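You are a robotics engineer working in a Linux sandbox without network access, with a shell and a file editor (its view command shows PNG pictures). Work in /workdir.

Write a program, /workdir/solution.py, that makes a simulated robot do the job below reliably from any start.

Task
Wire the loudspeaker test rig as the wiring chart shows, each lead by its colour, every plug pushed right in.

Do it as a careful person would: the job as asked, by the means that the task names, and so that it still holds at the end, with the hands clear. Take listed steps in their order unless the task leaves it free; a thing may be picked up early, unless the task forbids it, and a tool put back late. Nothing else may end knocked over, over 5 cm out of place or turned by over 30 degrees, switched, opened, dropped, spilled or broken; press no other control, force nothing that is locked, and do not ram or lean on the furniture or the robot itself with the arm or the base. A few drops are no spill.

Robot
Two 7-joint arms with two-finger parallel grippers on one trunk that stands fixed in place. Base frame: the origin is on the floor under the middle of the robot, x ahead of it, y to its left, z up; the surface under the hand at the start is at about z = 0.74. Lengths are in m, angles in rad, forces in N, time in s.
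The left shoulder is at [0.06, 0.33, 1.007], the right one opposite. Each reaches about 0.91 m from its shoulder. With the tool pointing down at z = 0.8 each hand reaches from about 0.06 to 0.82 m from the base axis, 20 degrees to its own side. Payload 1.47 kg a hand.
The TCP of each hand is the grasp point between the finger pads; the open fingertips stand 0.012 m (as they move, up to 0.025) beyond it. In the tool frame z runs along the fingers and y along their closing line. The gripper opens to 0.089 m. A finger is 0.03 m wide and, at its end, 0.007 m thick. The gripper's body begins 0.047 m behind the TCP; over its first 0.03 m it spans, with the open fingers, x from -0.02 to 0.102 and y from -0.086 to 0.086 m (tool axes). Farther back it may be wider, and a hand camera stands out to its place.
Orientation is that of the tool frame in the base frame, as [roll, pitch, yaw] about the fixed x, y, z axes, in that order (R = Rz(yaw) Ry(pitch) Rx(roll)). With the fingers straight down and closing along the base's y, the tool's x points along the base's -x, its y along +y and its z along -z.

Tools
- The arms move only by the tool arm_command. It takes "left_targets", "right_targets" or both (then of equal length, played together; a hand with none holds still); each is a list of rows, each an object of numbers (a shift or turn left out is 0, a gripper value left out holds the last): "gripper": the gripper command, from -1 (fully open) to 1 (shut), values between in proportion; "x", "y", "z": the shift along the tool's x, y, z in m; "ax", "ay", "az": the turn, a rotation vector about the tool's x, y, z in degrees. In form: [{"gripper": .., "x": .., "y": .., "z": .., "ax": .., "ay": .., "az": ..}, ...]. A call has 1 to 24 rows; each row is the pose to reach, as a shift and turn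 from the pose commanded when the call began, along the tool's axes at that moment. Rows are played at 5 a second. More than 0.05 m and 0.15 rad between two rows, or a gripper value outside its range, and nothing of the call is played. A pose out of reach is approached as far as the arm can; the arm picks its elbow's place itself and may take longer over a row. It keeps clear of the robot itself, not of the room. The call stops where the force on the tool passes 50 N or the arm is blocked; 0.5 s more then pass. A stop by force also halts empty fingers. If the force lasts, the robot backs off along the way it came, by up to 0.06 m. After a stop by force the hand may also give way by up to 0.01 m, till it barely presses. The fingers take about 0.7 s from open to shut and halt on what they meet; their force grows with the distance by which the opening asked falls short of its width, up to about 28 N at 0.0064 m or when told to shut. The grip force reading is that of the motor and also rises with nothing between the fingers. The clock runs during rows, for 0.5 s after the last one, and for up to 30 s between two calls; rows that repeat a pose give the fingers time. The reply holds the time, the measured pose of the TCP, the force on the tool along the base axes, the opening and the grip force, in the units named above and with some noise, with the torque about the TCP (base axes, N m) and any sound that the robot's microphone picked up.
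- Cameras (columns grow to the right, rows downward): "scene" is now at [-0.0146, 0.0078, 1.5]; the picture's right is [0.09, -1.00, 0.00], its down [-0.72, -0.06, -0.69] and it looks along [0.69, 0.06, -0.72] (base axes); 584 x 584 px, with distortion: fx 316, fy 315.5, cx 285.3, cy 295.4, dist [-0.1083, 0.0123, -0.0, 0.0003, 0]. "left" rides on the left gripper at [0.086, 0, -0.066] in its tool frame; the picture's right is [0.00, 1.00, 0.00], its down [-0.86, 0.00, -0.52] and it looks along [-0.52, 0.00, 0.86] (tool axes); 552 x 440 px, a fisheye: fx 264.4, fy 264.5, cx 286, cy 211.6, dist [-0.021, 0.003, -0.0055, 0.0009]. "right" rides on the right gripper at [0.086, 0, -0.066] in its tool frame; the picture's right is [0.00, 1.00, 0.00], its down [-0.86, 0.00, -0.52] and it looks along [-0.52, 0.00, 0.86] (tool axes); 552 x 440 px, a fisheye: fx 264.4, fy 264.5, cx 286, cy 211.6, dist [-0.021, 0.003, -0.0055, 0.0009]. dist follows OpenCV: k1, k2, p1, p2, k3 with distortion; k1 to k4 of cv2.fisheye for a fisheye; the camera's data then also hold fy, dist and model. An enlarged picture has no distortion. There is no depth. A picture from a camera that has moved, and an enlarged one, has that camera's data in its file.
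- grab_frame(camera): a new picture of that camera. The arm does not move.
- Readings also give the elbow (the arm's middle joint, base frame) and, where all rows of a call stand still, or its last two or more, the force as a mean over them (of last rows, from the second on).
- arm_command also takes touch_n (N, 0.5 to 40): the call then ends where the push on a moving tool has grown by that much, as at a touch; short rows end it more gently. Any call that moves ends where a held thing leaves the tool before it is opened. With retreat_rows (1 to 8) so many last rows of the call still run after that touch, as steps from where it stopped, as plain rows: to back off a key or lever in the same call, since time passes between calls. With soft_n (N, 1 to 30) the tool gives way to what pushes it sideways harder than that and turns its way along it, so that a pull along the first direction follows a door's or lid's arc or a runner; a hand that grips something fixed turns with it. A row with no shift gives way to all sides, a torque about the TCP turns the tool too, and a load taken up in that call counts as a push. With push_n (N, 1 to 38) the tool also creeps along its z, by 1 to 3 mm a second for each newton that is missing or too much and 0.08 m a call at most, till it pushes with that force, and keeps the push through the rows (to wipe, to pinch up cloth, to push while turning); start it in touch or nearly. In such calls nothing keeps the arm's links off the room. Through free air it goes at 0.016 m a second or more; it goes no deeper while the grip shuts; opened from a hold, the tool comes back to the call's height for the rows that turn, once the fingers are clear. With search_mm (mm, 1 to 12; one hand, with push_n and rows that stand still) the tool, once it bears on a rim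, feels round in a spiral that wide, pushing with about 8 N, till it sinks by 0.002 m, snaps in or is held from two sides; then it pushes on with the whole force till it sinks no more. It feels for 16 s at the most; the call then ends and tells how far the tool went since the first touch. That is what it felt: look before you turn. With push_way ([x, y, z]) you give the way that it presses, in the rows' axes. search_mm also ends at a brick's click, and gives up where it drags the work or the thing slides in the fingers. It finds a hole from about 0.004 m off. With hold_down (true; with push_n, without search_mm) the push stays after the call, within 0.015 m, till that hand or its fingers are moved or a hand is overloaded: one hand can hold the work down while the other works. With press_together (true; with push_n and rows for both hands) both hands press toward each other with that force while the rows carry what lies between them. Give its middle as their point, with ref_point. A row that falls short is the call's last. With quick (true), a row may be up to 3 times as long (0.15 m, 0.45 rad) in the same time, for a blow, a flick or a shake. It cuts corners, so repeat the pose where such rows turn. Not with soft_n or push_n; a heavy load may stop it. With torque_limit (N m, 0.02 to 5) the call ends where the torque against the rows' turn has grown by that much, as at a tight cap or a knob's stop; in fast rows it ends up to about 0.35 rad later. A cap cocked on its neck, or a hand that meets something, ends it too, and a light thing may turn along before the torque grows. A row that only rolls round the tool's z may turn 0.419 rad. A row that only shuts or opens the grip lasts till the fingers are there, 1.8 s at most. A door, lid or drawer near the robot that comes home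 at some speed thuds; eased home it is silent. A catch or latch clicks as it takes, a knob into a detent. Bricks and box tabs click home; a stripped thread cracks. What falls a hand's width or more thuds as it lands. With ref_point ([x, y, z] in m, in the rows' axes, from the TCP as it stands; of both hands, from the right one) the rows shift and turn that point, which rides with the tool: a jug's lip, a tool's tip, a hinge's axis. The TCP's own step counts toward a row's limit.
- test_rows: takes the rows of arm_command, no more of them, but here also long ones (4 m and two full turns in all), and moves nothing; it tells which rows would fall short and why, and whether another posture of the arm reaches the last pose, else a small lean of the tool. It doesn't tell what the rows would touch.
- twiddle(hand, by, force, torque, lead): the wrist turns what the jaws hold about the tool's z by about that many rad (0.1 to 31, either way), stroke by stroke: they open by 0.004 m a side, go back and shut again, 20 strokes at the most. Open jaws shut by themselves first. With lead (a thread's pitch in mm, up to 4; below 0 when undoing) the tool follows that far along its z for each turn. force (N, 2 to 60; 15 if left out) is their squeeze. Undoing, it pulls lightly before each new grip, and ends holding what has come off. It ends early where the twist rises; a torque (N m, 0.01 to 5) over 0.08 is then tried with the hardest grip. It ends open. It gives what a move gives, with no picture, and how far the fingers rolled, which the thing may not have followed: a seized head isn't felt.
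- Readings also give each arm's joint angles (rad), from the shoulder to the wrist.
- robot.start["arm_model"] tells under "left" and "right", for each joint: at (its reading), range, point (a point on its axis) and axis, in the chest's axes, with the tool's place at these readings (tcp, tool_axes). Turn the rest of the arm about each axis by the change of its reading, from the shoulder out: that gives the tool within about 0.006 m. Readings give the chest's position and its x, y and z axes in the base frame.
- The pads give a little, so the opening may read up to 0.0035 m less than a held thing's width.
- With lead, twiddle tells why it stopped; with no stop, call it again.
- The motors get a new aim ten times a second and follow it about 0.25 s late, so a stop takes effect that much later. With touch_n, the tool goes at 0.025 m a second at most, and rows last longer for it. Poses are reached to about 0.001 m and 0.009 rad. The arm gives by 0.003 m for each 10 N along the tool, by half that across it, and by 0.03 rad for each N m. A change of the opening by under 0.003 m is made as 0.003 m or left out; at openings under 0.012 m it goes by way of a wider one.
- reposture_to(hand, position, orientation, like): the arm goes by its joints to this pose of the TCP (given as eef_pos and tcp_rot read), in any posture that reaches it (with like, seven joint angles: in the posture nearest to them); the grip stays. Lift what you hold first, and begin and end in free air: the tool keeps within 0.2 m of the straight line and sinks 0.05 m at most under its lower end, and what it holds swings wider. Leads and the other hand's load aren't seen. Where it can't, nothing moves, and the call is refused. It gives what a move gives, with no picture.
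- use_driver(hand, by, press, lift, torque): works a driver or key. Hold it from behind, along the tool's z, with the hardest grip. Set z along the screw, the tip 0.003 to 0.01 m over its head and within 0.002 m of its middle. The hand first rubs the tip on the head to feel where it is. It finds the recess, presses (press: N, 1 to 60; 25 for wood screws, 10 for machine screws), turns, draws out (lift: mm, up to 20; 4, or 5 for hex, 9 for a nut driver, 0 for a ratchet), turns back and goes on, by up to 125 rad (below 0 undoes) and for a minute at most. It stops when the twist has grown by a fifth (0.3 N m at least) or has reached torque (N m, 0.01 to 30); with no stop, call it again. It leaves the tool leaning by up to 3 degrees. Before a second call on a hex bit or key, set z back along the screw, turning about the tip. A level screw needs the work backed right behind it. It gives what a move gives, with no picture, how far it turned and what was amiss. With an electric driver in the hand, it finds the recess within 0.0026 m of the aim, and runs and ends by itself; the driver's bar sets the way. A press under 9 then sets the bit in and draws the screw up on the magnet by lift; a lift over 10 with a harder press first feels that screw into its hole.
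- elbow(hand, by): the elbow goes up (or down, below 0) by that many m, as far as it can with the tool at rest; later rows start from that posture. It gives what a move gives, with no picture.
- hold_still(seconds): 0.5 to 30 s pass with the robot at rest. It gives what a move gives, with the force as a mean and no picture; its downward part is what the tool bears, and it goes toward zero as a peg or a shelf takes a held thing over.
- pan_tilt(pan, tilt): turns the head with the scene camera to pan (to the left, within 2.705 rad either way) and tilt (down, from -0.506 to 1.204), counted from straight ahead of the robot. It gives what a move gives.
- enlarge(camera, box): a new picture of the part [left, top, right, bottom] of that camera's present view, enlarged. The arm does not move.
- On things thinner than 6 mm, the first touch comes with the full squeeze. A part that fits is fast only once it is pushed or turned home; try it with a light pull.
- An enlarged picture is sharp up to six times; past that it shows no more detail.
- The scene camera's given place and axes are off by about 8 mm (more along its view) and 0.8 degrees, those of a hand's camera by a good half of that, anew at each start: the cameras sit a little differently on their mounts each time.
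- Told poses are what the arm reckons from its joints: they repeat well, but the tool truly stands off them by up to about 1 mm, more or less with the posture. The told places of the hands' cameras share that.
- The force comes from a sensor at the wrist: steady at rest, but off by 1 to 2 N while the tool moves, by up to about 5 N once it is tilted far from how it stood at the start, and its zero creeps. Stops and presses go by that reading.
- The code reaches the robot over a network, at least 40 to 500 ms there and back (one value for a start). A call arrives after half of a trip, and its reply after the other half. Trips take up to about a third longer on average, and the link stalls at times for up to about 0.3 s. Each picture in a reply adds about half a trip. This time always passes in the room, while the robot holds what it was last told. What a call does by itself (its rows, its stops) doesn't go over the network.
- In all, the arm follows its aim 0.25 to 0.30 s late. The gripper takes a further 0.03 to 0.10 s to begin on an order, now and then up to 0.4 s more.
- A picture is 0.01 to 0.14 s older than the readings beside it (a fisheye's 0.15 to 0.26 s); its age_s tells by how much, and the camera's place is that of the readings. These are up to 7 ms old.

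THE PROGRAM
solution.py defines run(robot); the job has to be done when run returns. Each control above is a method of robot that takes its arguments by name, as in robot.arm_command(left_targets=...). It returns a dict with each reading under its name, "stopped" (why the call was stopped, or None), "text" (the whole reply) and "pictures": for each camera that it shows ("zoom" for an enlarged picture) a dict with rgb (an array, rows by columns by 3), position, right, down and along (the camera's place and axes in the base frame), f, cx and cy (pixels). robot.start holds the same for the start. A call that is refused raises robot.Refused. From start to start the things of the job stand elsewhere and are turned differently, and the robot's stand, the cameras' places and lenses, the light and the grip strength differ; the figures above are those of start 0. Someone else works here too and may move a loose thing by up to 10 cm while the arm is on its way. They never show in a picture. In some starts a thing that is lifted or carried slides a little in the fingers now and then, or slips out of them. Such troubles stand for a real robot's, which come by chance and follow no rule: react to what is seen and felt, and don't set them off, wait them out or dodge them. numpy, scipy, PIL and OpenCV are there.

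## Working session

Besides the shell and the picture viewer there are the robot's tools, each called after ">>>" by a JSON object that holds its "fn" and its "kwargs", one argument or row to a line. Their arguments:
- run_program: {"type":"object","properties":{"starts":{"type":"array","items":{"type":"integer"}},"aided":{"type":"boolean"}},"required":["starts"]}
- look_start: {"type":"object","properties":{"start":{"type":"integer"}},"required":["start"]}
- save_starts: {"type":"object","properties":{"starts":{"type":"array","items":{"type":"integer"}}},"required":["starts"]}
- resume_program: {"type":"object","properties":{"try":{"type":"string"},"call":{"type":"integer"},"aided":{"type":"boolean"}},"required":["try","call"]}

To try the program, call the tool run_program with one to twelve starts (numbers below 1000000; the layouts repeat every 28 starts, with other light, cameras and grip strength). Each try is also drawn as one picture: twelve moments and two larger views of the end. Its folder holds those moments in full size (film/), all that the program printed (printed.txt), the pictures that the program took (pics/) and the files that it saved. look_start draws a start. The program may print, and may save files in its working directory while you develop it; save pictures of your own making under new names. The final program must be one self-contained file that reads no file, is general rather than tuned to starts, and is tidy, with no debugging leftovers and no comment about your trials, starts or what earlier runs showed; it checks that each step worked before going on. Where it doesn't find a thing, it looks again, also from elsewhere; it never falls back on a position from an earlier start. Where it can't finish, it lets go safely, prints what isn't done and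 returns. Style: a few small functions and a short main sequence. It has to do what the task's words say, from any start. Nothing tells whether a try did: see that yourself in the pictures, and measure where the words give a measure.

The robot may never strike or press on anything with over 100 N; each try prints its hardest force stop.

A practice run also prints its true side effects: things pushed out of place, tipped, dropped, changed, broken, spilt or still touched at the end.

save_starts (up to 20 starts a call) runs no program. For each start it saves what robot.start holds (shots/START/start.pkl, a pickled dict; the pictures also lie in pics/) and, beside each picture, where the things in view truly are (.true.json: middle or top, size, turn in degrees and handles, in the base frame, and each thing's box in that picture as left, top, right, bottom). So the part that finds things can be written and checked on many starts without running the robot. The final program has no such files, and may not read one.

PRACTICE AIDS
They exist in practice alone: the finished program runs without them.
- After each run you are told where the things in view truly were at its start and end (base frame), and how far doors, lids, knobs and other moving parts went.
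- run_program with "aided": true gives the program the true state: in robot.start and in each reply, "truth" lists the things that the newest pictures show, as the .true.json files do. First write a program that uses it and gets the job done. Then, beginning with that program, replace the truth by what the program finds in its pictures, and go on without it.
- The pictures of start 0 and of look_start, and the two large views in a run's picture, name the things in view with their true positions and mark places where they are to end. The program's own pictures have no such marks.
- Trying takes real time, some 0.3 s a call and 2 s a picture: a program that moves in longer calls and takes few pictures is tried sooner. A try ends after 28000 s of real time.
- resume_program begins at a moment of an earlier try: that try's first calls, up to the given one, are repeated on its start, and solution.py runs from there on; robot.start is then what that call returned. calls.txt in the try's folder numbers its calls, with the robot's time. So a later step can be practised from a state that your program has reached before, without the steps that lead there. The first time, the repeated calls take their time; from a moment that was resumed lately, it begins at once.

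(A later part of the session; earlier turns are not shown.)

View /workdir/view/b.png

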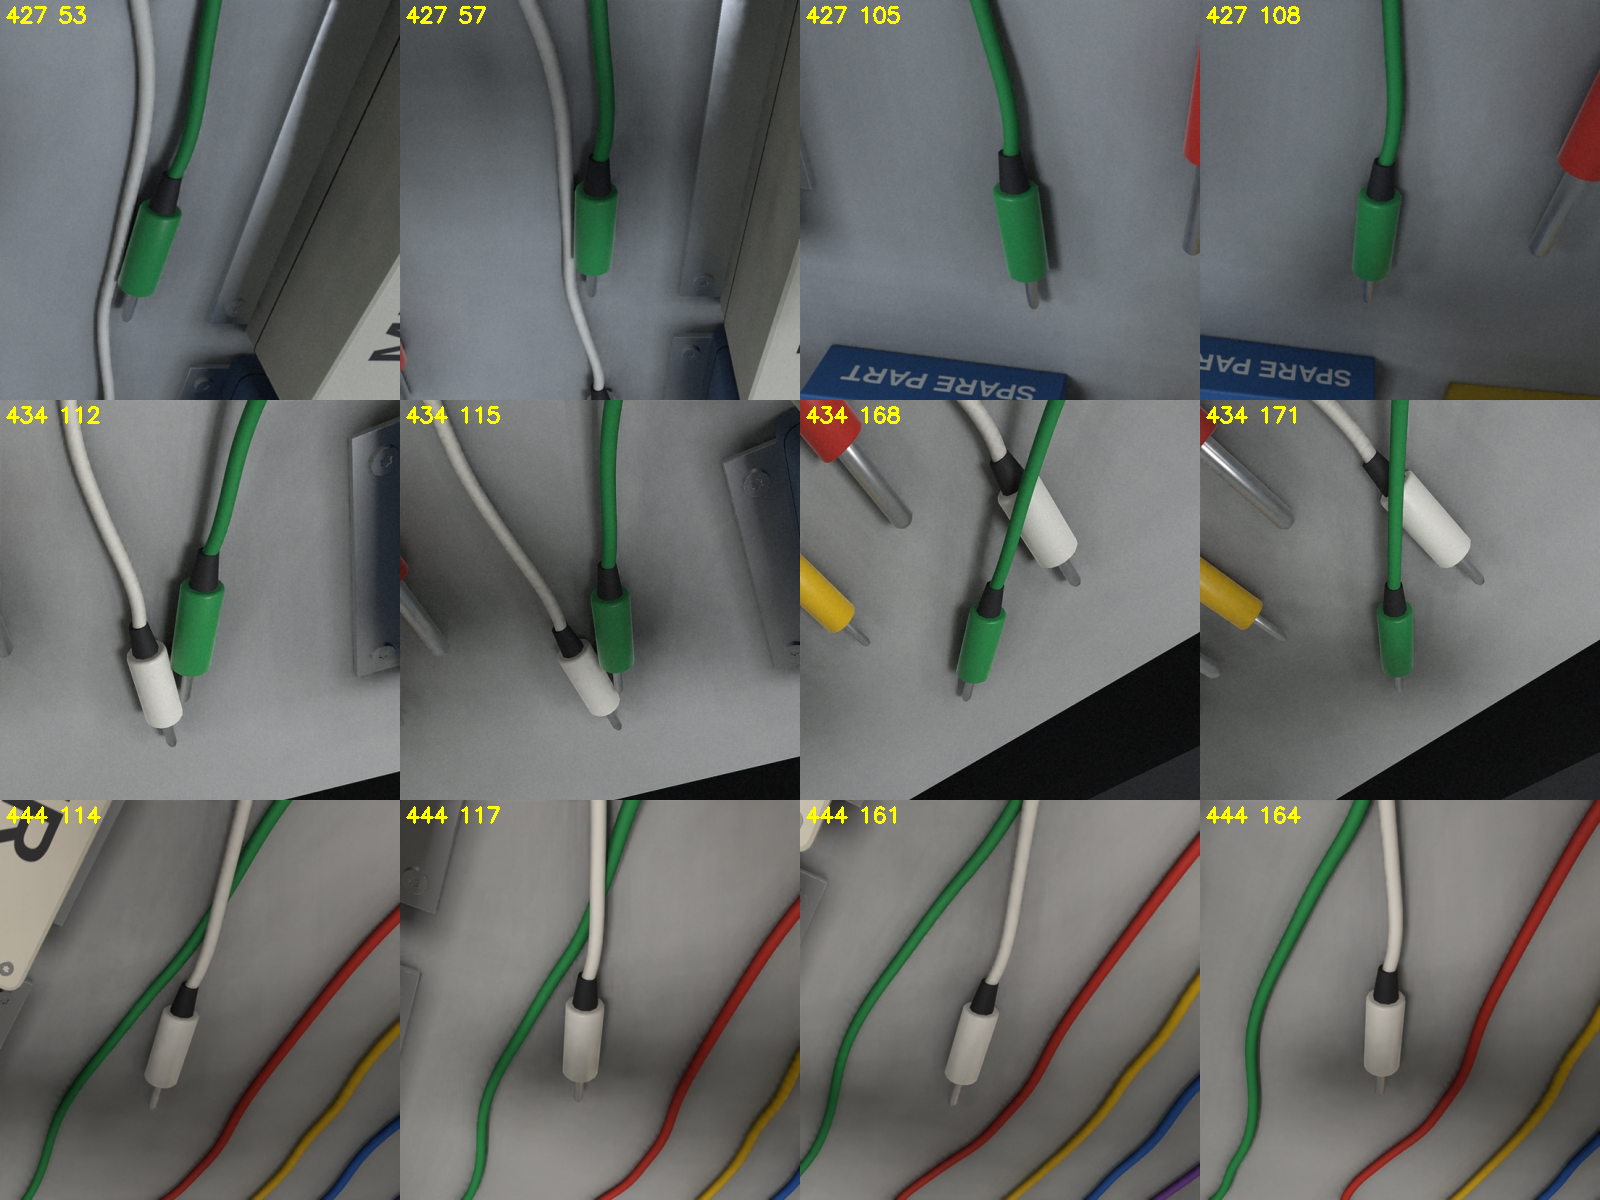

